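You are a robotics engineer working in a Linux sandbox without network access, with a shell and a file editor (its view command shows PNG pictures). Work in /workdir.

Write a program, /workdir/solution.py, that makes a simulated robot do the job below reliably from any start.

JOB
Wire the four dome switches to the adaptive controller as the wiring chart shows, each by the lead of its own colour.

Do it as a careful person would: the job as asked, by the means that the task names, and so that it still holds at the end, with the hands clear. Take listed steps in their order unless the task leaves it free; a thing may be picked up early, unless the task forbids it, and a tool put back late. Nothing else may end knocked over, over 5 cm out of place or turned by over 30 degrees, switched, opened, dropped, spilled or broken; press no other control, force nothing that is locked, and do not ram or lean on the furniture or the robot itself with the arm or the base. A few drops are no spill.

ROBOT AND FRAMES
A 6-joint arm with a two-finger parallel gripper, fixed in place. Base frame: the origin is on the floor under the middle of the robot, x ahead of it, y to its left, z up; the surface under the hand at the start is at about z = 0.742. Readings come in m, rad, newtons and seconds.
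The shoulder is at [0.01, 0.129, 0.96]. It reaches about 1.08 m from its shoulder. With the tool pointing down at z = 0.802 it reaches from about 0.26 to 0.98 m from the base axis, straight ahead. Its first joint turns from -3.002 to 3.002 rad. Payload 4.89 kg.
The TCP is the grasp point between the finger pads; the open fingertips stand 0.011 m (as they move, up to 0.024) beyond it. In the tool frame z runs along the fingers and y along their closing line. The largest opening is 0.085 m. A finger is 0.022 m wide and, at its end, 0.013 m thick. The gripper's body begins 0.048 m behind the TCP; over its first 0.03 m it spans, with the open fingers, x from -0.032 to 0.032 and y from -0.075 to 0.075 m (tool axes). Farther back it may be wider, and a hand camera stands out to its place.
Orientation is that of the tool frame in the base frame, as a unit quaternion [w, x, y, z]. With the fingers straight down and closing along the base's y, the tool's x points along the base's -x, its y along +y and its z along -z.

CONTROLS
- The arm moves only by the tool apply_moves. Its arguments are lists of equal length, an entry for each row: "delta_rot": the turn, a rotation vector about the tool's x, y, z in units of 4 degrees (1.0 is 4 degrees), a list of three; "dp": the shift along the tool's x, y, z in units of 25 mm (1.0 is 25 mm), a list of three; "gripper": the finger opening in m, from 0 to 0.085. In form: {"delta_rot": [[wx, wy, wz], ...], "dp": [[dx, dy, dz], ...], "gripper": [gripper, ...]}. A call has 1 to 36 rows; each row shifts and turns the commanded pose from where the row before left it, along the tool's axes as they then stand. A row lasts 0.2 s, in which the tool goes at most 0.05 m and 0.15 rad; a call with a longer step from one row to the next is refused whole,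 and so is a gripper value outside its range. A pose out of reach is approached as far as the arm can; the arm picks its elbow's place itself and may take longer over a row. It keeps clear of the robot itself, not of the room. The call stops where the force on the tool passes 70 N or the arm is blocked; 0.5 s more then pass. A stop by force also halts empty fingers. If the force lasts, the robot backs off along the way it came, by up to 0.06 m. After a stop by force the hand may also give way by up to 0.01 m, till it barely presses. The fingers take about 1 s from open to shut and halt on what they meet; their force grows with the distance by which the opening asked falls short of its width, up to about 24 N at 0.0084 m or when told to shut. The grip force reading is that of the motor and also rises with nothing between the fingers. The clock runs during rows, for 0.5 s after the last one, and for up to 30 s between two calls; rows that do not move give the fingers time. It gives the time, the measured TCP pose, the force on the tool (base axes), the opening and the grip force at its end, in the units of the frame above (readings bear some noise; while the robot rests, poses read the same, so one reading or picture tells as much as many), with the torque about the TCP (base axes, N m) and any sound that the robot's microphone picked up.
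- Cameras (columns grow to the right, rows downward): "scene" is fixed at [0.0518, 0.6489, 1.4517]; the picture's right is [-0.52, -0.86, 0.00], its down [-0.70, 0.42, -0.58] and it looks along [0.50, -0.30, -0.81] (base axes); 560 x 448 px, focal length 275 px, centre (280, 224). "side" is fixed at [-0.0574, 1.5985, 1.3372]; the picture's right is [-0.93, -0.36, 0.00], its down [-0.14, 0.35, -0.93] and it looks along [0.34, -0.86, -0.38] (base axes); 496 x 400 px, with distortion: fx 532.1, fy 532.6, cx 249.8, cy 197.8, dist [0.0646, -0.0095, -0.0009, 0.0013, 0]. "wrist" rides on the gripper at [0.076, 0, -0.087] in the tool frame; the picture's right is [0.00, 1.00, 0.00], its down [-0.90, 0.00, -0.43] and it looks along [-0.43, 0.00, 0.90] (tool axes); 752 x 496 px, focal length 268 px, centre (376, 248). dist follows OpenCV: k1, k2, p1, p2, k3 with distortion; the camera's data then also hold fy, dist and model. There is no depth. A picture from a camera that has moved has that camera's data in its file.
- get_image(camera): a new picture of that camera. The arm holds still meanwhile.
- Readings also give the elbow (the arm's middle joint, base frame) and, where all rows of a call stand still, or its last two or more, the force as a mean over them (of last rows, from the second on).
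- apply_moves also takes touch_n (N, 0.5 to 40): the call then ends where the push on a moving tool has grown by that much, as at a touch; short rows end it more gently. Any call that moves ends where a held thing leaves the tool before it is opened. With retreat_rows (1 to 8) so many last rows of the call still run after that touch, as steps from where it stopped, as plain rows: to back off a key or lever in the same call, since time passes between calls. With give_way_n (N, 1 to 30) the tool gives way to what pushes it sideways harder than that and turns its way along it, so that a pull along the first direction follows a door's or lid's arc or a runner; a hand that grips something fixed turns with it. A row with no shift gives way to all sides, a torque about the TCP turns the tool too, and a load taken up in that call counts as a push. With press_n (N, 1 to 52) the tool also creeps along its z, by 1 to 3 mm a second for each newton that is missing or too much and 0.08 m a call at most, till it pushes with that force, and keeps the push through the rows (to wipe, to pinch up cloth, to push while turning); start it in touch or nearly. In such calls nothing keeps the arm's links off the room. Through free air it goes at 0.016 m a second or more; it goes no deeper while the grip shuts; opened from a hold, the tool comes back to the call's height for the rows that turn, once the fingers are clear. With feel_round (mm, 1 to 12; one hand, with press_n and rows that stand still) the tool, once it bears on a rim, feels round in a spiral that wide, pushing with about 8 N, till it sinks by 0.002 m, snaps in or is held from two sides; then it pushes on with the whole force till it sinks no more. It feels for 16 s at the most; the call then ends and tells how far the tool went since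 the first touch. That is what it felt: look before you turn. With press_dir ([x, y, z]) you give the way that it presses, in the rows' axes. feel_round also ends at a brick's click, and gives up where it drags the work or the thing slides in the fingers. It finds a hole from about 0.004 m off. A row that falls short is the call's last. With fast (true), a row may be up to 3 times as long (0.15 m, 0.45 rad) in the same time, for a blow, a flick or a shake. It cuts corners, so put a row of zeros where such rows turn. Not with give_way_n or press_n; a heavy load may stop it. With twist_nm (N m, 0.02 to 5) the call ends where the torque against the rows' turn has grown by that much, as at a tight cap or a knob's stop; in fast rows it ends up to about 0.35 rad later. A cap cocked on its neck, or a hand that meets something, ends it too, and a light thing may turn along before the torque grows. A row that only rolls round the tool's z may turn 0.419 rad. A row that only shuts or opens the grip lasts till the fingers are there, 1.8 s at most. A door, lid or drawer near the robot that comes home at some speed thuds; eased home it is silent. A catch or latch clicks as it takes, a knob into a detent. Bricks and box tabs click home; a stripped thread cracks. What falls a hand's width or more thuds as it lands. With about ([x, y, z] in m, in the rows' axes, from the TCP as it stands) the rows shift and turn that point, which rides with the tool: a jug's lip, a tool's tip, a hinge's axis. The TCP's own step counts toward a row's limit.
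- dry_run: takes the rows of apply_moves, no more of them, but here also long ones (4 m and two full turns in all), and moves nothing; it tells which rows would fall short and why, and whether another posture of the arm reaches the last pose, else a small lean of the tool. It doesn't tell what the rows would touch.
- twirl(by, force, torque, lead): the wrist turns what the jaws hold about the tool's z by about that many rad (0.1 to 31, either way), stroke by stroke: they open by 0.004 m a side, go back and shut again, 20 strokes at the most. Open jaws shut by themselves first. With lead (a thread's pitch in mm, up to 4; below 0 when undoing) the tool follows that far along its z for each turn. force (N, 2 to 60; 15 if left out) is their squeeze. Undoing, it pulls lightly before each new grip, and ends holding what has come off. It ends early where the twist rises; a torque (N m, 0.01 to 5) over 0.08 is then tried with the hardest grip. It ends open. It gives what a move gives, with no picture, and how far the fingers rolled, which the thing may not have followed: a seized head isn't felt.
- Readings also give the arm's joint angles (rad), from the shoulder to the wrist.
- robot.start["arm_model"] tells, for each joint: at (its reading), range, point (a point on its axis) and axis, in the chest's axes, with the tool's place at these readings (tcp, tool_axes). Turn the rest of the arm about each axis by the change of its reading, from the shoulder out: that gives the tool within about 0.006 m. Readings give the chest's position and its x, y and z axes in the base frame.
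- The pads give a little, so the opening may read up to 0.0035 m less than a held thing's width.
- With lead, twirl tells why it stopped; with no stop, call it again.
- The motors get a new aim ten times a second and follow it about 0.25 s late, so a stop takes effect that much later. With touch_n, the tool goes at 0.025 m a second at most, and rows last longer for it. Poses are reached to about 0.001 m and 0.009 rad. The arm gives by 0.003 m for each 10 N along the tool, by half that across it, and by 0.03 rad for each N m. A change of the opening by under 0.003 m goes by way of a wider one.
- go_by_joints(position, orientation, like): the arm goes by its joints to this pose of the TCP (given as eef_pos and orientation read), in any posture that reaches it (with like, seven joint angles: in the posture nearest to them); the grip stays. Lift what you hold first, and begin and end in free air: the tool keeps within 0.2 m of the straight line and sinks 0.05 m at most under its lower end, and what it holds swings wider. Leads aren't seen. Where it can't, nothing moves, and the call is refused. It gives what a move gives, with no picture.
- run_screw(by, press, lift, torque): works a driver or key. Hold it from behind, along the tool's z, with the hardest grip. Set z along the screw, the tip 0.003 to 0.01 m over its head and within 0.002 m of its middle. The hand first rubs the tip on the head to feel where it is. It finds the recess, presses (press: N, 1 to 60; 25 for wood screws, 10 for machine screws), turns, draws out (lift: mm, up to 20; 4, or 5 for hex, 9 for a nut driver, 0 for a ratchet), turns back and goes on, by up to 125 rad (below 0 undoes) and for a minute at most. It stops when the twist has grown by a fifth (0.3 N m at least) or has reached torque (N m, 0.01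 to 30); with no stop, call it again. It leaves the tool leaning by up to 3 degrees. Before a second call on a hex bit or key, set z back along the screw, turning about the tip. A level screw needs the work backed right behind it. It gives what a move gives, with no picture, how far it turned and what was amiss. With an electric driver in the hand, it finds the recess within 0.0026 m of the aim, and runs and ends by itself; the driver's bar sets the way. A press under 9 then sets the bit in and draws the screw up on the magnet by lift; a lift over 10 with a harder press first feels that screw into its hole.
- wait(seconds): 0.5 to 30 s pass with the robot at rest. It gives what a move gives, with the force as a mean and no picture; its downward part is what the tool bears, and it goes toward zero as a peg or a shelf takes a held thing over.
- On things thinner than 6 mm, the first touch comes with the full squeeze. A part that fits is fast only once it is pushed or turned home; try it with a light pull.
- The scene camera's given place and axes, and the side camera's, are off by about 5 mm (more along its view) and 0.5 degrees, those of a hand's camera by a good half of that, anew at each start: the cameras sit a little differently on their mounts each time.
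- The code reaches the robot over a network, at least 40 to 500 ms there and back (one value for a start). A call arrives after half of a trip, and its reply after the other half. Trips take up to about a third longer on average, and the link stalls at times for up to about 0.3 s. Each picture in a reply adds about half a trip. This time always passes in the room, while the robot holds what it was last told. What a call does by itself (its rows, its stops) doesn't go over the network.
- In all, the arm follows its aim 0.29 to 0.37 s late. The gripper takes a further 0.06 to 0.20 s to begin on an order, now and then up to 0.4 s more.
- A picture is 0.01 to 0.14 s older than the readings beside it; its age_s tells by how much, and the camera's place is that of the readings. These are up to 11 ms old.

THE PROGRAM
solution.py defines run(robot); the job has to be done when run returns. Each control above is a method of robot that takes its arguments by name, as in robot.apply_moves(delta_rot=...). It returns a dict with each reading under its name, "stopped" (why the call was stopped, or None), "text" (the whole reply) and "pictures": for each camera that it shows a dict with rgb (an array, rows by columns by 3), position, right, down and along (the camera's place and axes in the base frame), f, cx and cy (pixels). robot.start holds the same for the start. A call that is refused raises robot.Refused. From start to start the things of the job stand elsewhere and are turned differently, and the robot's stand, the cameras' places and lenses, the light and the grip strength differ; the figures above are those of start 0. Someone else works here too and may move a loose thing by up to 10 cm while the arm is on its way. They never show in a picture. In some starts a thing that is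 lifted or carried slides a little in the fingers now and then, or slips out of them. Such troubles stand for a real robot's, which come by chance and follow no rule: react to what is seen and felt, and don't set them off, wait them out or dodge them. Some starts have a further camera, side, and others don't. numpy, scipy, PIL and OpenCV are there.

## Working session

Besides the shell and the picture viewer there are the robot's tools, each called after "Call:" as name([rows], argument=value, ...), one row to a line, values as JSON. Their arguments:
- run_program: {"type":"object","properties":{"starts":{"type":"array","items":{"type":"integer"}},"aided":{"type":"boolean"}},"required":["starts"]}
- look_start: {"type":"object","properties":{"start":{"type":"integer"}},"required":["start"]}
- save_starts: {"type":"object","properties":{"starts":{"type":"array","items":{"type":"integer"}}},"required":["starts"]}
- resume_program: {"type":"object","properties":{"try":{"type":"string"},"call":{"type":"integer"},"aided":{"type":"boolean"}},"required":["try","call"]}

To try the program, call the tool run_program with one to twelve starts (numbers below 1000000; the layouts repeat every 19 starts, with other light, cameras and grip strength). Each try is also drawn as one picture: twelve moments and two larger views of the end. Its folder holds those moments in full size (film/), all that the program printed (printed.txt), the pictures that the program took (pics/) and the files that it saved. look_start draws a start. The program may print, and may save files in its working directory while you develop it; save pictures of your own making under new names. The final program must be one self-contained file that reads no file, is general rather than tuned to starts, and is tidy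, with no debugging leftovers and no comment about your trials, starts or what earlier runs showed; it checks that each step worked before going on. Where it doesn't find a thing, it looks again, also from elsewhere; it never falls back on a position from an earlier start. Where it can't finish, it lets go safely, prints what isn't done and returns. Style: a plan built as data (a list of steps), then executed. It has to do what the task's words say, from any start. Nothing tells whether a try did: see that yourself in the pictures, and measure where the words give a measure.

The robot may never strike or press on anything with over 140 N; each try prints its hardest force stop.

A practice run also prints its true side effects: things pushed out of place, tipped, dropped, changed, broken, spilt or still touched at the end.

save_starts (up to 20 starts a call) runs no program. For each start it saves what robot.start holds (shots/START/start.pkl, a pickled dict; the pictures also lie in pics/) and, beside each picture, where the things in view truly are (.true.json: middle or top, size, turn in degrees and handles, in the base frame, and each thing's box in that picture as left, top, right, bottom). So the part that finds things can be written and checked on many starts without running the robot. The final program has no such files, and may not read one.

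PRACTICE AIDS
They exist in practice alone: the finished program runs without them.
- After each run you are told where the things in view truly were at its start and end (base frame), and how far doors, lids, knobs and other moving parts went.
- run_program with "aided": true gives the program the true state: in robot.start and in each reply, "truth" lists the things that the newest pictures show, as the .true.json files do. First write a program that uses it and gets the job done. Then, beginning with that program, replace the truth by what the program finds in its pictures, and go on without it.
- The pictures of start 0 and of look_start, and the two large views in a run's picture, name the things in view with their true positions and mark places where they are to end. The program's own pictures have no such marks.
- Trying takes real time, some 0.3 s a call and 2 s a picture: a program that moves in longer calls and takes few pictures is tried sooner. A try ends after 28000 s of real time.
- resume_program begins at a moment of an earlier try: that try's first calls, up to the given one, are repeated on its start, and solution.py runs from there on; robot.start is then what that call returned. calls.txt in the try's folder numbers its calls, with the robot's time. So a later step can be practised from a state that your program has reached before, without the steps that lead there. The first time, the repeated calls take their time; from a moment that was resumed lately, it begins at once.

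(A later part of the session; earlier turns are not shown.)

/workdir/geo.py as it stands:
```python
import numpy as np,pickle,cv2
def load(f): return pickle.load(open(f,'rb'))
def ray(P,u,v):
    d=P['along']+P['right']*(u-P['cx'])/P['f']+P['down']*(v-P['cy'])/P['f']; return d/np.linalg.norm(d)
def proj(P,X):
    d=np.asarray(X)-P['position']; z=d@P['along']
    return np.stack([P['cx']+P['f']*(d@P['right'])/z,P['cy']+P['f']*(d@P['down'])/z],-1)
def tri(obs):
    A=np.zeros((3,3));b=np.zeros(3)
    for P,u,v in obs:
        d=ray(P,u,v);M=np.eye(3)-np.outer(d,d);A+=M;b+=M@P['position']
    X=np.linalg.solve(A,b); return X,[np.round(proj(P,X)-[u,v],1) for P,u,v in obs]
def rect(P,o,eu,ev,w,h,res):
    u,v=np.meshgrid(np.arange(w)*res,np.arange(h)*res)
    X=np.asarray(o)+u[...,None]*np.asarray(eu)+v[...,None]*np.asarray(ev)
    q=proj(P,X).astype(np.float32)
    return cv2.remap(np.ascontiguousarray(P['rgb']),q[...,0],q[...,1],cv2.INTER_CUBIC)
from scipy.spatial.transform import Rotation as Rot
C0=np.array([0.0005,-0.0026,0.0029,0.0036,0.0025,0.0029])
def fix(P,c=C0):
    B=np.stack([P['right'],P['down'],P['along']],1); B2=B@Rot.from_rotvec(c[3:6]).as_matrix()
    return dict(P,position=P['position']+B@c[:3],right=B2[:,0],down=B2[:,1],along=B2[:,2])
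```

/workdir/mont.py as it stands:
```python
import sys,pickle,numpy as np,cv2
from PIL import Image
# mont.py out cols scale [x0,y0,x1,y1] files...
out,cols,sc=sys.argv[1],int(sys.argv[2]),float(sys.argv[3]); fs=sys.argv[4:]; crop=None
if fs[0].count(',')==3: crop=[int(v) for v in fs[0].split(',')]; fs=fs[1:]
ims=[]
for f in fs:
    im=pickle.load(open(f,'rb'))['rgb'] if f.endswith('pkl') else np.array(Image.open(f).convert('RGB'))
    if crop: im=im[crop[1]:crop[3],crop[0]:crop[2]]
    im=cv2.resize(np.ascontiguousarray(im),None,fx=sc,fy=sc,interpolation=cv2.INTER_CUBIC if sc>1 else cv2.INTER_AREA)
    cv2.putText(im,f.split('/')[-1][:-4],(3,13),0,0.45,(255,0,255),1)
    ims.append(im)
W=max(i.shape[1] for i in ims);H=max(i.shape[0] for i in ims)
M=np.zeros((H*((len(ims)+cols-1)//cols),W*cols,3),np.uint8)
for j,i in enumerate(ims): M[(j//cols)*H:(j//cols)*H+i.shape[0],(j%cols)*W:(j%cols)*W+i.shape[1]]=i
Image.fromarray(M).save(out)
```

View /workdir/v/m.png

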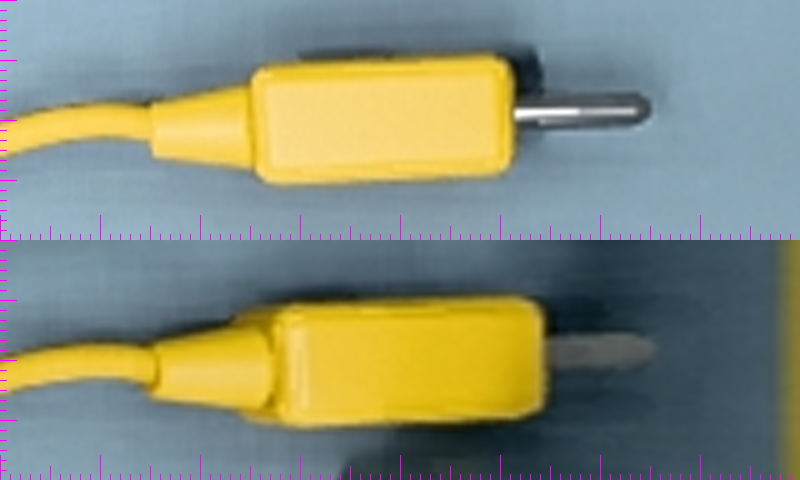

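Call:
run_program(starts=[0], aided=true)

```text
start 0: the program ran to its end; ended at 53 s after 35 calls; force stops 0; side effects: rig yellow lead a is still touched; picture: runs/007_start0/film.png
truly, at the start (base frame, m): green lead middle [0.38, 0.595, 0.744]; green plug middle [0.349, 0.786, 0.748], turned -76.0 degrees; green plug middle [0.411, 0.403, 0.748], turned -83.0 degrees; red lead middle [0.286, 0.594, 0.744]; red plug middle [0.261, 0.786, 0.748], turned -93.0 degrees; red plug middle [0.312, 0.402, 0.748], turned -94.0 degrees; blue lead middle [0.329, 0.525, 0.744]; blue plug middle [0.323, 0.72, 0.748], turned -100.0 degrees; blue plug middle [0.316, 0.333, 0.748], turned -65.0 degrees; yellow lead middle [0.421, 0.509, 0.744]; yellow plug middle [0.412, 0.703, 0.748], turned -111.0 degrees; yellow plug middle [0.429, 0.315, 0.748], turned -64.0 degrees; encoder roller middle [0.506, 0.197, 0.76], turned -90.0 degrees; blue screwdriver middle [0.335, 0.19, 0.757], turned 0.0 degrees; encoder roller middle [0.506, 0.146, 0.76], turned -90.0 degrees; brass idler roller middle [0.5, 0.095, 0.76], turned -90.0 degrees
truly, at the end (base frame, m): green lead middle [0.38, 0.595, 0.744]; green plug middle [0.349, 0.786, 0.748], turned -77.0 degrees; green plug middle [0.411, 0.404, 0.748], turned -119.0 degrees; red lead middle [0.286, 0.594, 0.744]; red plug middle [0.261, 0.786, 0.748], turned -93.0 degrees; red plug middle [0.312, 0.402, 0.748], turned -94.0 degrees; blue lead middle [0.329, 0.525, 0.744]; blue plug middle [0.323, 0.72, 0.748], turned -100.0 degrees; blue plug middle [0.316, 0.333, 0.748], turned -65.0 degrees; yellow lead middle [0.403, 0.572, 0.753]; yellow plug middle [0.463, 0.717, 0.774], turned -175.0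 degrees; yellow plug middle [0.427, 0.38, 0.748], turned -152.0 degrees; green arcade button middle [0.464, 0.841, 0.759], turned 90.0 degrees; white arcade button middle [0.527, 0.841, 0.759], turned 90.0 degrees; white arcade button middle [0.464, 0.903, 0.759], turned 90.0 degrees; yellow arcade button middle [0.527, 0.903, 0.759], turned 90.0 degrees
one []
rows 4 t 33.1 p [0.4514, 0.7169, 0.7934] err [-0.6  0.4  0.4] [-0.     0.006  0.004] F [-2.09, 2.01, -1.55] [0.05, 0.1, 0.04] w 0.0122 23.9 None []
rows 4 t 34.7 p [0.4519, 0.7167, 0.7934] err [-1.1  0.2  0.4] [0.002 0.006 0.006] F [-3.45, 3.53, -2.04] [0.09, 0.12, 0.12] w 0.0122 24.0 None []
rows 4 t 36.4 p [0.4535, 0.7168, 0.7935] err [-0.5  0.3  0.5] [-0.     0.006  0.004] F [-2.37, 1.92, -1.4] [0.05, 0.09, 0.03] w 0.0122 23.5 None []
rows 4 t 38.1 p [0.4544, 0.7169, 0.7932] err [-0.6  0.4  0.2] [-0.002  0.004  0.002] F [-2.4, 0.47, -1.39] [0.0, 0.1, -0.01] w 0.0122 23.7 None []
rows 4 t 39.7 p [0.4551, 0.7168, 0.7935] err [-0.9  0.3  0.5] [-0.002  0.004  0.002] F [-3.83, -0.13, -1.2] [0.04, 0.14, -0.02] w 0.0122 23.5 None []
rows 4 t 41.4 p [0.4556, 0.7168, 0.7935] err [-1.4  0.3  0.5] [-0.     0.006  0.004] F [-5.2, 0.88, -0.97] [0.01, 0.08, 0.02] w 0.0122 23.5 None []
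rows 4 t 43.1 p [0.4559, 0.7169, 0.7936] err [-2.1  0.4  0.6] [-0.     0.006  0.004] F [-5.8, 1.05, -1.0] [0.02, 0.15, 0.04] w 0.0122 23.6 None []
rows 4 t 44.8 p [0.4563, 0.7169, 0.7932] err [-2.7  0.4  0.2] [-0.     0.006  0.004] F [-7.38, 1.56, 0.41] [0.08, 0.13, 0.04] w 0.0122 23.3 None []
rows 4 t 46.4 p [0.457, 0.717, 0.7935] err [-3.   0.5  0.5] [-0.002  0.008  0.002] F [-9.24, -0.87, 0.63] [-0.01, 0.12, -0.03] w 0.0122 23.7 None []
rows 4 t 48.1 p [0.4587, 0.7172, 0.7933] err [-2.3  0.7  0.3] [-0.002  0.006  0.002] F [-7.56, -0.85, 0.16] [0.01, 0.12, -0.01] w 0.0122 24.0 None []
rows 4 t 49.7 p [0.46, 0.7171, 0.7933] err [-2.   0.6  0.3] [-0.002  0.006  0.002] F [-7.24, -0.8, 0.04] [0.0, 0.14, 0.01] w 0.0122 24.0 None ['heard: snap']
rows 4 t 51.4 p [0.46, 0.7171, 0.7933] err [-3.   0.6  0.3] [-0.002  0.006  0.002] F [-6.99, -0.9, 0.38] [-0.03, 0.14, -0.02] w 0.0122 23.7 None []
rows 4 t 53.0 p [0.4612, 0.7168, 0.7933] err [-2.8  0.3  0.3] [-0.     0.006  0.004] F [-7.87, 0.87, 0.04] [0.05, 0.15, 0.02] w 0.0122 24.3 None []
[([0.463, 0.717, 0.774], -175.0, 89), ([0.427, 0.38, 0.748], -152.0, 90)]
clock: 53.0
eef_pos: [0.4612, 0.7168, 0.7933]
orientation: [-0.003, -0.002, 1.0, 0.0]
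wrist_force: [-8.3, 0.0, -0.3]
mean force: [-7.87, 0.87, 0.04]
wrist_torque: [0.05, 0.15, 0.02]
gripper_width: 0.0122
grip_force: 24.3
joint angles: [0.895, 0.983, 0.0, 1.009, 1.986, 1.566, 0.892]
elbow: [0.2765, 0.2775, 1.1958]
joints allow a turn about the tool's z of: [2.094, -3.84]
chest position: [-0.0002, -0.0, 0.9598]
chest axes: [[1.0, 0.0, 0.0002], [0.0, 1.0, 0.0], [-0.0002, 0.0, 1.0]]
```

```bash
cd /workdir; R=runs/007_start0; head -21 $R/printed.txt | cut -c1-190; python3 mont.py v/m.png 3 2.5 276,190,476,370 $R/a1.pkl $R/a2.pkl $R/a3.pkl $R/a4.pkl $R/a5.pkl $R/a6.pkl
```

```text
rows 15 t 3.8 p [0.4114, 0.6992, 0.8179] err [-0.6 -1.8 -2.1] [ 0.001 -0.001 -0.006] F [0.43, 0.85, -0.07] [-0.01, 0.01, 0.03] w 0.0221 0.1 None []
rows 3 t 5.6 p [0.4113, 0.7017, 0.7734] err [-0.7  0.7 -1.6] [ 0.001 -0.001 -0.006] F [-0.5, 0.2, -0.1] [0.0, 0.02, 0.0] w 0.0221 0.2 None []
rows 6 t 7.4 p [0.4114, 0.7015, 0.7661] err [-0.6  0.5  6.1] [ 0.001 -0.001 -0.006] F [0.2, 0.0, -0.2] [-0.02, 0.01, -0.01] w 0.0219 0.4 stopped in row 6: the force on the tool changed by as
rows 2 t 8.7 p [0.4123, 0.7009, 0.7672] err [ 0.3 -0.1  0.1] [ 0.001 -0.001 -0.006] F [-0.2, 0.0, -0.3] [0.01, 0.02, -0.01] w 0.0221 0.1 None []
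rows 4 t 11.1 p [0.4123, 0.7009, 0.7673] err [ 0.3 -0.1  0.2] [ 0.001 -0.001  0.003] F [0.23, -0.1, 0.0] [0.01, 0.04, 0.03] w 0.0122 23.6 None []
rows 4 t 13.0 p [0.4125, 0.7021, 0.8108] err [0.5 1.1 0.8] [ 0.001 -0.001  0.003] F [0.18, -0.27, 0.18] [0.0, 0.03, 0.01] w 0.0122 23.9 None []
rows 15 t 17.1 p [0.4299, 0.7168, 0.7937] err [-0.1  0.3  0.7] [-0.     0.002  0.002] F [0.05, 0.2, -0.2] [0.02, 0.0, 0.0] w 0.0122 24.1 None []
[([0.432, 0.717, 0.775], -150.0, 90), ([0.427, 0.38, 0.748], -161.0, 90)]
rows 5 t 19.4 p [0.4436, 0.7165, 0.7941] err [-0.4  0.   1.1] [-0.     0.002  0.002] F [-0.08, 0.02, 0.08] [-0.01, 0.04, -0.01] w 0.0122 23.3 None []
[([0.445, 0.717, 0.775], -150.0, 90), ([0.427, 0.38, 0.748], -160.0, 90)]
rows 4 t 21.3 p [0.4449, 0.7172, 0.7941] err [-0.1  0.7  1.1] [-0.     0.002  0.002] F [0.08, 0.14, -0.09] [0.04, 0.02, 0.06] w 0.0122 23.9 None []
rows 4 t 22.9 p [0.4456, 0.7165, 0.7941] err [-0.4  0.   1.1] [-0.     0.002  0.002] F [0.15, -0.02, -0.16] [0.01, -0.01, -0.01] w 0.0122 24.2 None []
rows 4 t 24.6 p [0.4464, 0.7161, 0.7941] err [-0.6 -0.4  1.1] [-0.     0.002  0.002] F [0.12, -0.18, 0.06] [0.02, 0.01, 0.04] w 0.0122 24.5 None []
rows 4 t 26.3 p [0.4477, 0.7163, 0.7941] err [-0.3 -0.2  1.1] [-0.     0.002  0.002] F [-0.09, -0.05, -0.21] [0.0, -0.02, -0.02] w 0.0122 24.4 None []
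rows 4 t 28.0 p [0.4482, 0.717, 0.7932] err [-0.8  0.5  0.2] [-0.     0.002  0.002] F [0.01, -0.35, -0.34] [-0.03, -0.02, -0.01] w 0.0122 24.4 None []
rows 4 t 29.7 p [0.4487, 0.7165, 0.7933] err [-1.3  0.   0.3] [-0.     0.002  0.004] F [-0.75, 1.26, -0.27] [0.01, 0.0, 0.01] w 0.0122 24.2 None []
rows 4 t 31.4 p [0.4505, 0.7167, 0.7934] err [-0.5  0.2  0.4] [-0.     0.004  0.004] F [-2.22, 1.78, -1.23] [0.01, 0.05, 0.07] w 0.0122 23.1 None []
rows 4 t 33.1 p [0.4514, 0.7169, 0.7934] err [-0.6  0.4  0.4] [-0.     0.006  0.004] F [-2.09, 2.01, -1.55] [0.05, 0.1, 0.04] w 0.0122 23.9 None []
rows 4 t 34.7 p [0.4519, 0.7167, 0.7934] err [-1.1  0.2  0.4] [0.002 0.006 0.006] F [-3.45, 3.53, -2.04] [0.09, 0.12, 0.12] w 0.0122 24.0 None []
rows 4 t 36.4 p [0.4535, 0.7168, 0.7935] err [-0.5  0.3  0.5] [-0.     0.006  0.004] F [-2.37, 1.92, -1.4] [0.05, 0.09, 0.03] w 0.0122 23.5 None []
rows 4 t 38.1 p [0.4544, 0.7169, 0.7932] err [-0.6  0.4  0.2] [-0.002  0.004  0.002] F [-2.4, 0.47, -1.39] [0.0, 0.1, -0.01] w 0.0122 23.7 None []
```

View /workdir/v/m.png

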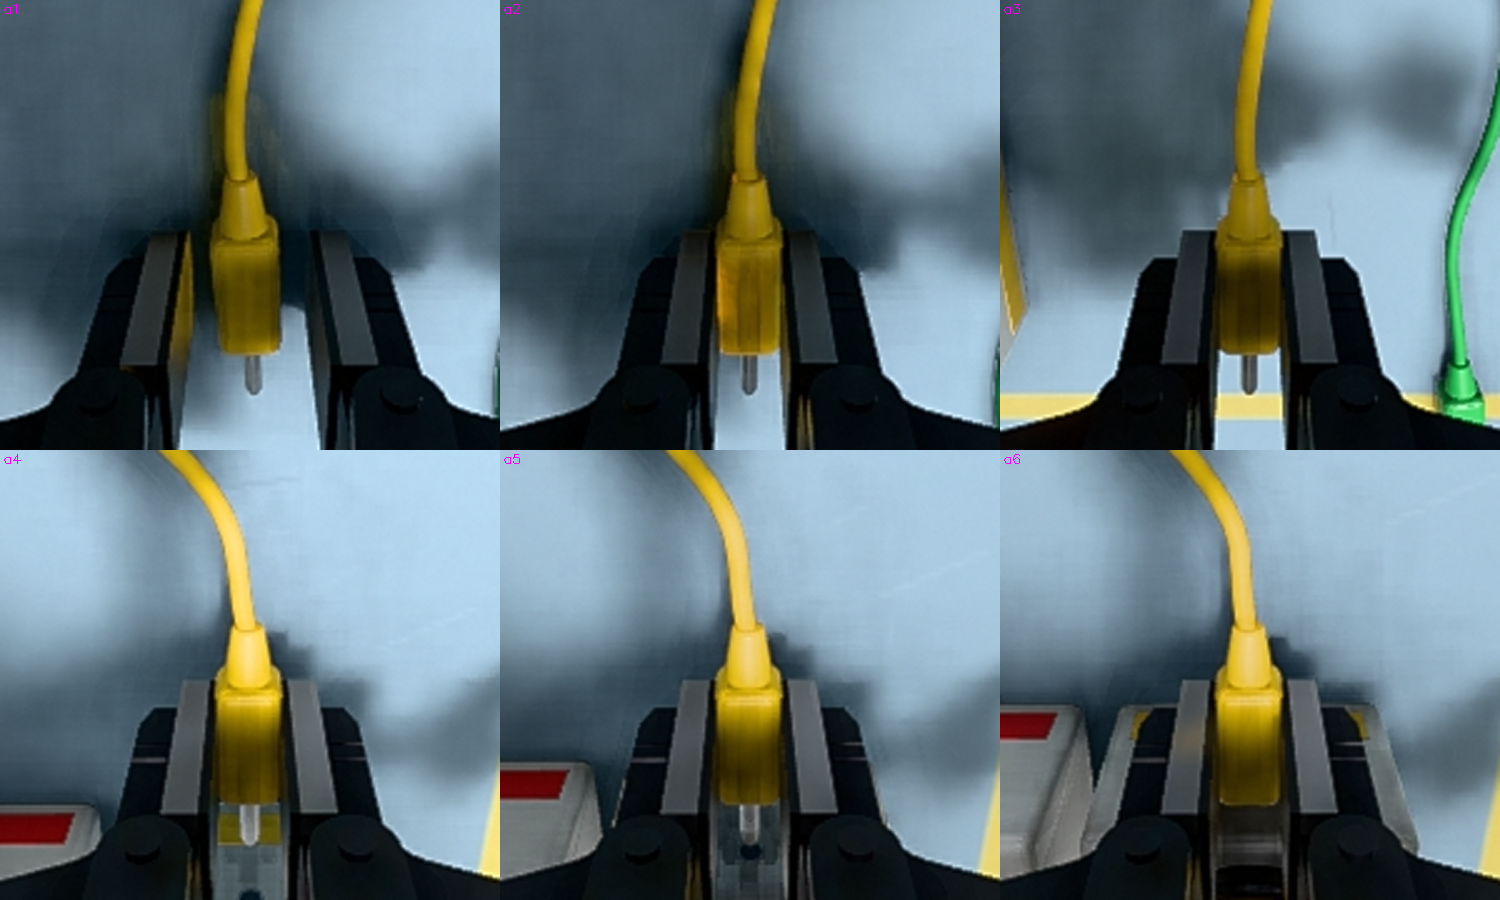

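Call:
save_starts(starts=[19,20,21,22,23,24,25,26,27,28,29,30,31,32,33,34,35,36,37,38])

```text
shots/19: start.pkl, pics/000_scene.true.json, pics/000_wrist.true.json, pics/000_side.true.json
shots/20: start.pkl, pics/000_scene.true.json, pics/000_wrist.true.json, pics/000_side.true.json
shots/21: start.pkl, pics/000_scene.true.json, pics/000_wrist.true.json, pics/000_side.true.json
shots/22: start.pkl, pics/000_scene.true.json, pics/000_wrist.true.json, pics/000_side.true.json
shots/23: start.pkl, pics/000_scene.true.json, pics/000_wrist.true.json, pics/000_side.true.json
shots/24: start.pkl, pics/000_scene.true.json, pics/000_wrist.true.json, pics/000_side.true.json
shots/25: start.pkl, pics/000_scene.true.json, pics/000_wrist.true.json, pics/000_side.true.json
shots/26: start.pkl, pics/000_scene.true.json, pics/000_wrist.true.json, pics/000_side.true.json
shots/27: start.pkl, pics/000_scene.true.json, pics/000_wrist.true.json, pics/000_side.true.json
shots/28: start.pkl, pics/000_scene.true.json, pics/000_wrist.true.json, pics/000_side.true.json
shots/29: start.pkl, pics/000_scene.true.json, pics/000_wrist.true.json, pics/000_side.true.json
shots/30: start.pkl, pics/000_scene.true.json, pics/000_wrist.true.json, pics/000_side.true.json
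shots/31: start.pkl, pics/000_scene.true.json, pics/000_wrist.true.json, pics/000_side.true.json
shots/32: start.pkl, pics/000_scene.true.json, pics/000_wrist.true.json, pics/000_side.true.json
shots/33: start.pkl, pics/000_scene.true.json, pics/000_wrist.true.json, pics/000_side.true.json
shots/34: start.pkl, pics/000_scene.true.json, pics/000_wrist.true.json, pics/000_side.true.json
shots/35: start.pkl, pics/000_scene.true.json, pics/000_wrist.true.json, pics/000_side.true.json
shots/36: start.pkl, pics/000_scene.true.json, pics/000_wrist.true.json, pics/000_side.true.json
shots/37: start.pkl, pics/000_scene.true.json, pics/000_wrist.true.json, pics/000_side.true.json
shots/38: start.pkl, pics/000_scene.true.json, pics/000_wrist.true.json, pics/000_side.true.json
```

Call:
save_starts(starts=[39,40,41,42,43,44,45,46,47,48,49,50,51,52,53,54,55,56,57,58])

```text
shots/39: start.pkl, pics/000_scene.true.json, pics/000_wrist.true.json, pics/000_side.true.json
shots/40: start.pkl, pics/000_scene.true.json, pics/000_wrist.true.json, pics/000_side.true.json
shots/41: start.pkl, pics/000_scene.true.json, pics/000_wrist.true.json, pics/000_side.true.json
shots/42: start.pkl, pics/000_scene.true.json, pics/000_wrist.true.json, pics/000_side.true.json
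shots/43: start.pkl, pics/000_scene.true.json, pics/000_wrist.true.json, pics/000_side.true.json
shots/44: start.pkl, pics/000_scene.true.json, pics/000_wrist.true.json, pics/000_side.true.json
shots/45: start.pkl, pics/000_scene.true.json, pics/000_wrist.true.json, pics/000_side.true.json
shots/46: start.pkl, pics/000_scene.true.json, pics/000_wrist.true.json, pics/000_side.true.json
shots/47: start.pkl, pics/000_scene.true.json, pics/000_wrist.true.json, pics/000_side.true.json
shots/48: start.pkl, pics/000_scene.true.json, pics/000_wrist.true.json, pics/000_side.true.json
shots/49: start.pkl, pics/000_scene.true.json, pics/000_wrist.true.json, pics/000_side.true.json
shots/50: start.pkl, pics/000_scene.true.json, pics/000_wrist.true.json, pics/000_side.true.json
shots/51: start.pkl, pics/000_scene.true.json, pics/000_wrist.true.json, pics/000_side.true.json
shots/52: start.pkl, pics/000_scene.true.json, pics/000_wrist.true.json, pics/000_side.true.json
shots/53: start.pkl, pics/000_scene.true.json, pics/000_wrist.true.json, pics/000_side.true.json
shots/54: start.pkl, pics/000_scene.true.json, pics/000_wrist.true.json, pics/000_side.true.json
shots/55: start.pkl, pics/000_scene.true.json, pics/000_wrist.true.json, pics/000_side.true.json
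shots/56: start.pkl, pics/000_scene.true.json, pics/000_wrist.true.json, pics/000_side.true.json
shots/57: start.pkl, pics/000_scene.true.json, pics/000_wrist.true.json, pics/000_side.true.json
shots/58: start.pkl, pics/000_scene.true.json, pics/000_wrist.true.json, pics/000_side.true.json
```

```bash
cd /workdir; cat > col0.py <<'EOF'
from geo import *
import json
from PIL import Image
tiles=[]
for s in range(59):
    d=load(f'shots/{s}/start.pkl'); P=d['pictures']['wrist']
    T=[t for t in json.load(open(f'shots/{s}/pics/000_wrist.true.json'))['things'] if 'plug' in t['name']]
    if not T: continue
    c=np.mean([t['centre'] for t in T],0)
    top=rect(P,c+[0.06,0.15,0],[0,-1,0],[-1,0,0],300,120,0.001)
    tab=np.median(top[top.sum(2)>60],0)
    out={}
    for t in T:
        im=rect(P,np.array(t['centre'])+[0.012,0.012,0],[0,-1,0],[-1,0,0],24,24,0.001).reshape(-1,3).astype(float)
        if im.sum(1).min()<40: continue
        q=im/im.sum(1,keepdims=True); dd=np.linalg.norm(q-tab/tab.sum(),axis=1)
        out[t['name'][0]]=np.median(im[dd>np.percentile(dd,80)],0).astype(int).tolist()
    print(s,list(d['pictures']),tab.astype(int),dict(sorted(out.items())))
EOF
python3 col0.py | sed "s/'scene', 'wrist'//; s/, /,/g; s/'//g"
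```

```text
0 [,side] [164 195 216] {b: [67,104,186],g: [67,158,93],r: [190,87,95],y: [238,206,112]}
1 [,side] [200 222 231] {b: [90,123,203],g: [92,195,110],r: [218,84,60],y: [228,197,121]}
2 [,side] [180 208 227] {b: [57,98,186],r: [135,36,47],y: [234,207,144]}
3 [,side] [171 194 204] {b: [97,132,215],g: [105,183,119],r: [216,117,116],y: [211,183,107]}
4 [,side] [158 185 205] {b: [45,88,103],y: [218,187,84]}
5 [,side] [199 217 225] {b: [35,32,27],g: [114,233,129],r: [246,109,106],y: [253,214,136]}
6 [,side] [181 215 229] {b: [10,76,168],g: [7,108,34],r: [151,10,11]}
7 [,side] [200 233 255] {b: [124,156,190],g: [226,226,125],r: [246,109,113],y: [255,240,155]}
8 [,side] [191 213 217] {b: [91,126,208],g: [87,182,101],r: [217,80,65],y: [244,209,136]}
9 [,side] [172 195 220] {b: [25,94,202],g: [94,200,126],r: [221,76,82],y: [247,202,80]}
10 [,side] [181 207 230] {b: [15,59,133],g: [34,138,67],r: [145,22,15],y: [191,158,54]}
11 [,side] [171 211 238] {b: [82,126,211],y: [204,179,79]}
12 [,side] [207 236 254] {b: [20,64,149],g: [58,169,92],r: [155,44,51],y: [217,181,48]}
13 [,side] [145 175 190] {b: [74,117,208],g: [51,165,84],r: [160,44,45],y: [225,196,105]}
14 [,side] [194 228 240] {b: [8,60,138],g: [33,127,66],r: [119,17,23],y: [163,135,18]}
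15 [,side] [175 206 209] {b: [41,88,169],g: [121,229,134],r: [193,42,35],y: [206,174,68]}
16 [,side] [184 221 250] {b: [66,111,212],g: [105,207,142],r: [212,101,110],y: [213,190,99]}
17 [,side] [192 212 224] {b: [94,124,204],g: [80,177,101],r: [239,102,89],y: [254,215,128]}
18 [,side] [165 204 229] {b: [186,182,128],g: [61,168,98],r: [210,99,103],y: [235,215,130]}
19 [,side] [186 204 201] {b: [101,141,214],g: [42,150,61],r: [163,38,33],y: [193,154,52]}
20 [,side] [190 223 243] {b: [84,124,217],g: [90,190,118],r: [195,62,46],y: [190,165,68]}
21 [,side] [158 199 226] {b: [56,103,199],g: [23,114,59],r: [122,21,26],y: [159,144,33]}
22 [,side] [166 185 201] {b: [62,94,168],g: [41,133,67],r: [241,92,92],y: [245,198,89]}
23 [,side] [160 189 197] {}
24 [,side] [205 234 250] {b: [2,51,124],g: [8,96,37],r: [129,15,19],y: [138,115,20]}
25 [,side] [166 187 193] {b: [70,104,177],r: [183,77,76],y: [190,160,72]}
26 [,side] [169 196 216] {b: [211,190,118],r: [225,74,77],y: [246,207,113]}
27 [,side] [185 209 230] {b: [44,92,177],g: [64,169,97],r: [211,57,59],y: [227,189,89]}
28 [,side] [198 219 224] {b: [29,85,174],g: [119,242,134],r: [172,43,41],y: [236,204,103]}
29 [,side] [177 191 191] {b: [33,70,135],y: [171,133,53]}
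30 [,side] [134 149 155] {b: [0,33,82],g: [5,72,28],y: [123,98,9]}
31 [,side] [155 187 199] {b: [163,151,83],y: [222,195,100]}
32 [,side] [191 225 240] {b: [32,80,166],g: [71,181,104],r: [199,69,69],y: [203,179,78]}
33 [,side] [178 208 227] {b: [72,122,220],g: [78,171,103],r: [197,70,72],y: [221,192,94]}
34 [,side] [-9223372036854775808 -9223372036854775808 -9223372036854775808] {b: [-9223372036854775808,-9223372036854775808,-9223372036854775808],y: [-9223372036854775808,-9223372036854775808,-9223372036854775808]}
35 [,side] [161 177 179] {b: [16,56,119],g: [48,147,63],r: [179,48,43],y: [140,108,17]}
36 [,side] [175 197 201] {b: [13,61,141],g: [21,105,41],r: [162,26,17],y: [161,127,32]}
37 [,side] [176 200 220] {b: [97,136,174],g: [107,193,135],r: [234,107,107],y: [242,211,142]}
38 [,side] [215 234 243] {b: [69,112,204],g: [50,151,73],r: [213,87,86],y: [195,156,66]}
39 [,side] [177 210 239] {b: [35,84,174],g: [47,166,85],r: [180,37,34],y: [203,175,69]}
40 [,side] [183 220 245] {b: [22,80,174],g: [72,194,106],r: [219,84,88],y: [189,169,78]}
41 [,side] [213 234 238] {b: [52,87,163],g: [89,212,109],r: [181,64,63],y: [23,18,10]}
42 [,side] [208 247 255] {b: [27,95,201],g: [189,156,150],r: [248,64,64],y: [232,193,28]}
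43 [,side] [227 250 253] {b: [27,78,156],g: [14,113,44],r: [172,41,38],y: [188,156,36]}
44 [,side] [163 190 204] {b: [6,51,120],g: [22,106,50],r: [131,22,22],y: [169,144,49]}
45 [,side] [219 244 239] {b: [41,95,177],g: [68,182,73],r: [177,59,54],y: [240,206,140]}
46 [,side] [152 177 190] {b: [25,68,145],g: [62,184,92],r: [149,32,23],y: [185,155,48]}
47 [,side] [173 204 230] {b: [45,102,208],g: [112,224,145],r: [206,70,75],y: [237,205,105]}
48 [,side] [189 218 229] {b: [29,73,153],r: [194,93,69],y: [201,172,73]}
49 [,side] [149 174 187] {b: [2,45,101],g: [5,87,32],r: [101,3,3],y: [141,117,13]}
50 [,side] [182 215 240] {b: [70,124,233],g: [116,238,150],r: [237,104,109],y: [221,188,72]}
51 [,side] [170 195 198] {b: [26,70,128],y: [166,139,54]}
52 [,side] [164 186 207] {b: [2,56,142],g: [5,85,35],r: [230,84,88],y: [253,217,126]}
53 [,side] [236 254 255] {b: [124,150,220],y: [255,219,155]}
54 [,side] [215 251 254] {b: [7,64,140],g: [14,119,41],r: [125,16,10],y: [178,152,32]}
55 [,side] [179 199 196] {b: [10,57,120],g: [23,104,40],r: [127,21,1],y: [154,120,21]}
56 [,side] [184 223 242] {b: [68,116,160],g: [105,212,142],r: [219,91,85],y: [243,222,148]}
57 [,side] [148 179 197] {b: [9,53,127],g: [2,90,36],r: [14,22,23],y: [145,126,23]}
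58 [,side] [231 253 254] {b: [100,133,206],g: [120,203,117],r: [197,78,65],y: [214,180,95]}
numpy/_core/fromnumeric.py:3860: RuntimeWarning: Mean of empty slice.
  return _methods._mean(a, axis=axis, dtype=dtype,
numpy/_core/_methods.py:136: RuntimeWarning: invalid value encountered in divide
  ret = um.true_divide(
/workdir/col0.py:17: RuntimeWarning: invalid value encountered in cast
  out[t['name'][0]]=np.median(im[dd>np.percentile(dd,80)],0).astype(int).tolist()
/workdir/col0.py:18: RuntimeWarning: invalid value encountered in cast
  print(s,list(d['pictures']),tab.astype(int),dict(sorted(out.items())))
```

```bash
cd /workdir; mkdir -p src; cat > src/10_camera.py <<'EOF'


# ---------------------------------------------------------------- pictures

def unit(v):
    return np.asarray(v, float) / np.linalg.norm(v)


def heading(yaw):
    return np.array([np.cos(yaw), np.sin(yaw), 0.0])


def wrap(angle):
    return (angle + np.pi) % (2 * np.pi) - np.pi


def colour_scores(rgb):
    """Maps from 0 to 1 of how strongly each pixel has each lead's colour; grey, bench and shadow give 0."""
    r, g, b = (rgb[..., i] for i in range(3))
    level = rgb.max(axis=-1) + 40.0
    excess = {"red": np.minimum(r - 2 * g + b, r - b) / 0.36,
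              "yellow": np.minimum(1.5 * g - b - 0.5 * r, r - b) / 0.22,
              "green": (g - np.maximum(r, b)) / 0.20,
              "blue": np.minimum(b - 1.7 * g + 0.7 * r, b - g) / 0.20}
    return {c: np.clip((e / level - 0.1) / 0.8, 0, 1).astype(np.float32) for c, e in excess.items()}


class View:
    """One picture with its camera's geometry."""

    def __init__(self, picture, mount=None, gain=1.0):
        self.picture = picture
        self.rgb = np.asarray(picture["rgb"], np.float32) * np.float32(gain)
        self.f, self.centre = float(picture["f"]), np.array([picture["cx"], picture["cy"]], float)
        self.given_place = np.array(picture["position"], float)
        self.given_axes = np.stack([picture["right"], picture["down"], picture["along"]], axis=1).astype(float)
        self.remount(np.zeros(6) if mount is None else mount)

    def remount(self, mount):
        """Applies the shift and turn by which the camera sits off its given place."""
        self.place = self.given_place + self.given_axes @ mount[:3]
        self.axes = self.given_axes @ Rotation.from_rotvec(mount[3:]).as_matrix()

    @cached_property
    def colours(self):
        return colour_scores(self.rgb)

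    @cached_property
    def grey(self):
        return self.rgb.mean(axis=2)

    def depth(self, points):
        return (np.asarray(points) - self.place) @ self.axes[:, 2]

    def project(self, points):
        local = (np.asarray(points) - self.place) @ self.axes
        return self.centre + self.f * local[..., :2] / np.maximum(local[..., 2:], 1e-3)

    def ray(self, pixel):
        return self.axes @ np.append((np.asarray(pixel) - self.centre) / self.f, 1.0)

    def sample(self, image, points):
        """The image's values where the points (rows x columns x 3) appear; 0 outside it."""
        pixels = self.project(points).astype(np.float32)
        return cv2.remap(image, pixels[..., 0], pixels[..., 1], cv2.INTER_LINEAR)


def lattice(origin, right, down, columns, rows, step):
    """Points of a plane grid, rows x columns x 3."""
    u, v = np.meshgrid(np.arange(columns) * step, np.arange(rows) * step)
    return np.asarray(origin) + u[..., None] * right + v[..., None] * down


def peak(score):
    """The highest value of a map, and its column and row to a fraction of a cell."""
    _, best, _, (u, v) = cv2.minMaxLoc(score)
    if not (0 < u < score.shape[1] - 1 and 0 < v < score.shape[0] - 1):
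        return -1.0, u, v
    du, dv = (0.5 * (a - c) / min(a - 2 * best + c, -1e-9)
              for a, _, c in (score[v, u - 1:u + 2], score[v - 1:v + 2, u]))
    return best, u + du, v + dv
EOF
cat > src/00_head.py <<'EOF'
"""Wires the four dome switches to the adaptive controller as the wiring chart shows."""
from dataclasses import dataclass
from functools import cached_property
from itertools import combinations

import cv2
import numpy as np
from scipy.optimize import least_squares, linear_sum_assignment
from scipy.spatial.transform import Rotation

COLOURS = ("red", "yellow", "green", "blue")
UP = np.array([0.0, 0.0, 1.0])
BENCH_Z = 0.742

# The row of boxes (m). Places along it count from the controller's middle, to the left.
SWITCH_PLACES = (0.192, 0.122, -0.122, -0.192)
CONTROLLER_PLACES = (0.06, 0.03, 0.0, -0.03, -0.06)
ROW_HALF_LENGTH = 0.224
JACK_HEIGHT = 0.032
DOME_HEIGHT = 0.054
DOME_SETBACK = 0.031
EOF
cat > src/20_row.py <<'EOF'


# ---------------------------------------------------------------- the row of boxes

@dataclass
class Row:
    """The row's front face: the foot of its middle, the heading into it, and its switches' colours from the left."""
    foot: np.ndarray
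    yaw: float
    order: tuple

    @property
    def inward(self):
        return heading(self.yaw)

    @property
    def left(self):
        return heading(self.yaw + np.pi / 2)

    def at(self, before, along, height):
        return self.foot - before * self.inward + along * self.left + height * UP

    def before(self, points):
        return (self.foot - points) @ self.inward

    def along(self, points):
        return (points - self.foot) @ self.left

    def jack(self, place):
        return self.at(0.0, place, JACK_HEIGHT)


def find_row(view):
    """The row from its four domes, which stand on a line at known distances; None if they are not in view."""
    step, blobs = 0.002, []
    points = lattice([-0.2, -1.1, BENCH_Z + DOME_HEIGHT], heading(0), heading(np.pi / 2), 650, 1100, step)
    disc = cv2.getStructuringElement(cv2.MORPH_ELLIPSE, (9, 9))
    for colour in COLOURS:
        mask = (view.sample(view.colours[colour], points) > 0.4).astype(np.uint8)
        mask = cv2.morphologyEx(cv2.morphologyEx(mask, cv2.MORPH_CLOSE, disc[2:-2, 2:-2]), cv2.MORPH_OPEN, disc)
        _, _, stats, middles = cv2.connectedComponentsWithStats(mask)
        blobs += [(colour, points[0, 0] + step * np.append(middle, 0.0))
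                  for area, middle in zip(stats[1:, cv2.CC_STAT_AREA] * step ** 2, middles[1:]) if 0.0008 < area < 0.004]
    best, least = None, 0.012
    for first, last in combinations(blobs, 2):
        if first[0] == last[0] or abs(np.linalg.norm(first[1] - last[1]) - 2 * SWITCH_PLACES[0]) > 0.025:
            continue
        middle = (first[1] + last[1]) / 2
        if np.cross(middle, first[1] - middle)[2] < 0:
            first, last = last, first
        left = (first[1] - middle) / SWITCH_PLACES[0]
        domes = [min(blobs, key=lambda blob: np.linalg.norm(blob[1] - middle - place * left)) for place in SWITCH_PLACES]
        misfit = max(np.linalg.norm(dome[1] - middle - place * left) for dome, place in zip(domes, SWITCH_PLACES))
        order = tuple(dome[0] for dome in domes)
        if misfit < least and len(set(order)) == 4:
            yaw = np.arctan2(-left[0], left[1])
            foot = np.mean([dome[1] for dome in domes], axis=0) - DOME_SETBACK * heading(yaw) - DOME_HEIGHT * UP
            best, least = Row(foot, yaw, order), misfit
    return best
EOF
cat > t_row.py <<'EOF'
import pickle,json,glob
exec(''.join(open(f).read() for f in ['src/00_head.py','src/10_camera.py','src/20_row.py']))
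for s in sorted(range(59),key=lambda s:(s%19,s)):
    d=pickle.load(open(f'shots/{s}/start.pkl','rb'))
    out=[];R=None
    for c in ('scene','wrist'):
        r=find_row(View(d['pictures'][c])); R=r or R
        out.append('-' if r is None else f"{r.foot[0]:.3f},{r.foot[1]:.3f},{np.degrees(r.yaw):.1f},{''.join(o[0] for o in r.order)}")
    T={(t['name'],tuple(t['centre'])) for c in ('scene','wrist','side') for t in json.load(open(f'shots/{s}/pics/000_{c}.true.json'))['things'] if 'plug' in t['name']}
    if s<19: print('\n',s,[(n[0],int(R.before(np.array(c))*1000),int(R.along(np.array(c))*1000)) for n,c in sorted(T,key=lambda t:-t[1][0])[:3]] if R else '',end=' ')
    print(out,end='')
EOF
python3 t_row.py | sed "s/'//g"
```

```text
 0 [(y, 49, -208), (y, 66, 179), (g, 67, -120)] [0.475,0.522,0.2,yrbg, 0.478,0.524,0.1,yrbg][0.470,0.519,0.8,yrbg, -][0.481,0.520,0.8,yrbg, -][0.479,0.518,0.3,yrbg, 0.485,0.527,0.3,yrbg]
 1 [(y, 37, -89), (y, 47, 298), (r, 92, -267)] [0.570,0.623,-0.4,yrbg, 0.571,0.620,0.1,yrbg][0.573,0.626,-0.3,yrbg, -][0.581,0.633,-0.1,yrbg, -][0.578,0.626,0.6,yrbg, -]
 2 [(y, 40, -197), (y, 46, 189), (g, 100, 304)] [0.515,0.473,0.6,yrbg, -][0.521,0.469,-0.1,yrbg, -][0.524,0.476,0.1,yrbg, -]
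 3 [(b, 33, 220), (y, 73, -274), (y, 84, 113)] [0.581,0.628,0.2,yrbg, 0.573,0.623,-0.2,yrbg][0.571,0.624,0.4,yrbg, 0.570,0.625,0.1,yrbg][0.575,0.625,-0.3,yrbg, -]
 4 [(y, 63, 174), (y, 108, -210), (b, 120, 129)] [0.520,0.521,0.3,yrbg, -][0.521,0.528,1.4,yrbg, -][0.528,0.528,-0.3,yrbg, -]
 5 [(b, 34, 127), (b, 43, -259), (r, 60, 271)] [0.576,0.578,-0.5,yrbg, 0.561,0.572,0.1,yrbg][0.580,0.568,0.4,yrbg, -][0.574,0.570,-0.3,yrbg, -]
 6 [(b, 34, -149), (y, 38, 114), (b, 41, 237)] [0.532,0.568,0.1,yrbg, -][0.524,0.563,0.7,yrbg, -][0.521,0.580,0.6,yrbg, 0.525,0.583,-0.1,yrbg]
 7 [(r, 55, -104), (b, 71, 113), (y, 99, 185)] [0.628,0.570,-0.0,yrbg, -][0.631,0.575,-0.3,yrbg, -][0.627,0.584,0.2,yrbg, -]
 8 [(y, 30, 244), (r, 41, 99), (y, 95, -131)] [0.524,0.574,0.8,yrbg, 0.526,0.576,0.2,yrbg][0.519,0.570,-0.7,yrbg, 0.519,0.573,-0.2,yrbg][0.516,0.581,-0.6,yrbg, -]
 9 [(r, 49, -96), (b, 73, -274), (b, 79, 113)] [0.481,0.628,-0.0,yrbg, 0.481,0.624,0.0,yrbg][0.473,0.627,-0.2,yrbg, -][0.482,0.630,0.0,yrbg, 0.476,0.630,-0.1,yrbg]
 10 [(r, 49, -263), (y, 62, 282), (r, 67, 124)] [0.523,0.573,0.1,yrbg, -][0.518,0.581,0.3,yrbg, -][0.524,0.567,0.1,yrbg, -]
 11 [(b, 28, -109), (y, 48, 118), (y, 49, -269)] [0.470,0.577,-0.4,yrbg, -][0.477,0.568,-0.2,yrbg, -][0.474,0.570,0.6,yrbg, 0.489,0.575,-0.5,yrbg]
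 12 [(y, 47, -189), (b, 53, -270), (b, 55, 108)] [0.528,0.629,-0.1,yrbg, -][0.526,0.622,-0.4,yrbg, -][0.520,0.612,-0.3,yrbg, 0.523,0.620,0.3,yrbg]
 13 [(y, 65, 264), (y, 94, -122), (b, 128, -103)] [0.473,0.633,-0.5,yrbg, -][0.483,0.625,0.1,yrbg, 0.474,0.623,-0.1,yrbg][0.473,0.619,0.3,yrbg, -]
 14 [(b, 38, 183), (b, 41, -204), (y, 66, 106)] [0.622,0.578,-0.7,yrbg, -][0.605,0.582,-0.5,yrbg, -][0.623,0.571,-0.2,yrbg, -]
 15 [(y, 33, -235), (y, 46, 141), (b, 47, -78)] [0.471,0.523,-0.1,yrbg, -][0.473,0.521,-0.0,yrbg, -][0.481,0.533,0.3,yrbg, 0.473,0.529,0.0,yrbg]
 16 [(y, 66, -203), (y, 69, 184), (b, 119, -214)] [0.568,0.616,0.1,yrbg, -][0.573,0.624,-0.2,yrbg, -][0.573,0.626,-0.2,yrbg, -]
 17 [(b, 35, -125), (b, 73, 260), (y, 88, 149)] [0.540,0.575,0.3,yrbg, 0.527,0.577,-0.1,yrbg][0.512,0.572,0.3,yrbg, -][0.533,0.571,0.4,yrbg, -]
 18 [(y, 44, 188), (b, 58, -271), (y, 106, -190)] [0.479,0.592,-0.1,yrbg, 0.478,0.578,-0.1,yrbg][0.484,0.571,0.4,yrbg, 0.475,0.580,0.1,yrbg][0.468,0.575,0.3,yrbg, -]
```

```bash
cd /workdir; python3 - <<'EOF'
import pickle,numpy as np
for s in (0,1,3,7,12,20,33,47):
    d=pickle.load(open(f'shots/{s}/start.pkl','rb')); m=d['arm_model']; P=np.array(m['point']); A=np.array(m['axis']); t=np.array(m['tcp'])
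    n=A[1]; pl=lambda v: np.linalg.norm(v-n*(v@n))
    print(s,d['chest position'],P[0],'upper',round(pl(P[3]-P[1]),4),'fore',round(pl(P[4]-P[3]),4),'d5',round(pl(P[6]-P[5]+(P[5]-P[6])@A[6]*A[6]),4),'side',round((t-P[0])@n,4),'tool',round((t-P[5])@A[6],4),d['joint angles'],m['range'][3],m['range'][6])
EOF
```

```text
0 [-0.0, -0.0, 0.9598] [0.06 0.   0.  ] upper 0.4249 fore 0.3919 d5 0.1 side 0.1339 tool 0.242 [0.368, -0.15, 0.0, 1.841, 1.691, 1.571, 0.368] [0.03491, 2.86234] [-3.05433, 3.05433]
1 [0.0002, 0.0001, 0.96] [0.06 0.   0.  ] upper 0.425 fore 0.392 d5 0.1 side 0.134 tool 0.2421 [0.461, 0.026, 0.0, 1.679, 1.705, 1.571, 0.461] [0.03491, 2.86234] [-3.05433, 3.05433]
3 [0.0001, 0.0, 0.96] [0.06 0.   0.  ] upper 0.425 fore 0.3919 d5 0.1 side 0.1338 tool 0.242 [0.279, -0.119, 0.0, 1.826, 1.709, 1.571, 0.278] [0.03491, 2.86234] [-3.05433, 3.05433]
7 [0.0, 0.0002, 0.9602] [0.06 0.   0.  ] upper 0.425 fore 0.392 d5 0.0999 side 0.1339 tool 0.2421 [0.017, 0.0, 0.0, 1.768, 1.768, 1.571, 0.017] [0.03491, 2.86234] [-3.05433, 3.05433]
12 [0.0001, -0.0001, 0.9599] [0.06 0.   0.  ] upper 0.425 fore 0.392 d5 0.1 side 0.1341 tool 0.2421 [1.162, 0.099, 0.0, 1.6, 1.7, 1.571, 1.162] [0.03491, 2.86234] [-3.05433, 3.05433]
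20 [-0.0001, 0.0002, 0.96] [0.06 0.   0.  ] upper 0.425 fore 0.392 d5 0.1 side 0.1342 tool 0.242 [0.435, -0.049, 0.0, 1.95, 1.901, 1.571, 0.435] [0.03491, 2.86234] [-3.05433, 3.05433]
33 [-0.0001, -0.0001, 0.96] [0.06 0.   0.  ] upper 0.425 fore 0.392 d5 0.1 side 0.1341 tool 0.2421 [1.384, 0.026, 0.0, 1.703, 1.731, 1.571, 1.384] [0.03491, 2.86234] [-3.05433, 3.05433]
47 [0.0001, -0.0, 0.9599] [0.06 0.   0.  ] upper 0.425 fore 0.392 d5 0.1 side 0.1339 tool 0.242 [0.92, 0.03, 0.0, 1.826, 1.857, 1.571, 0.92] [0.03491, 2.86234] [-3.05433, 3.05433]
```

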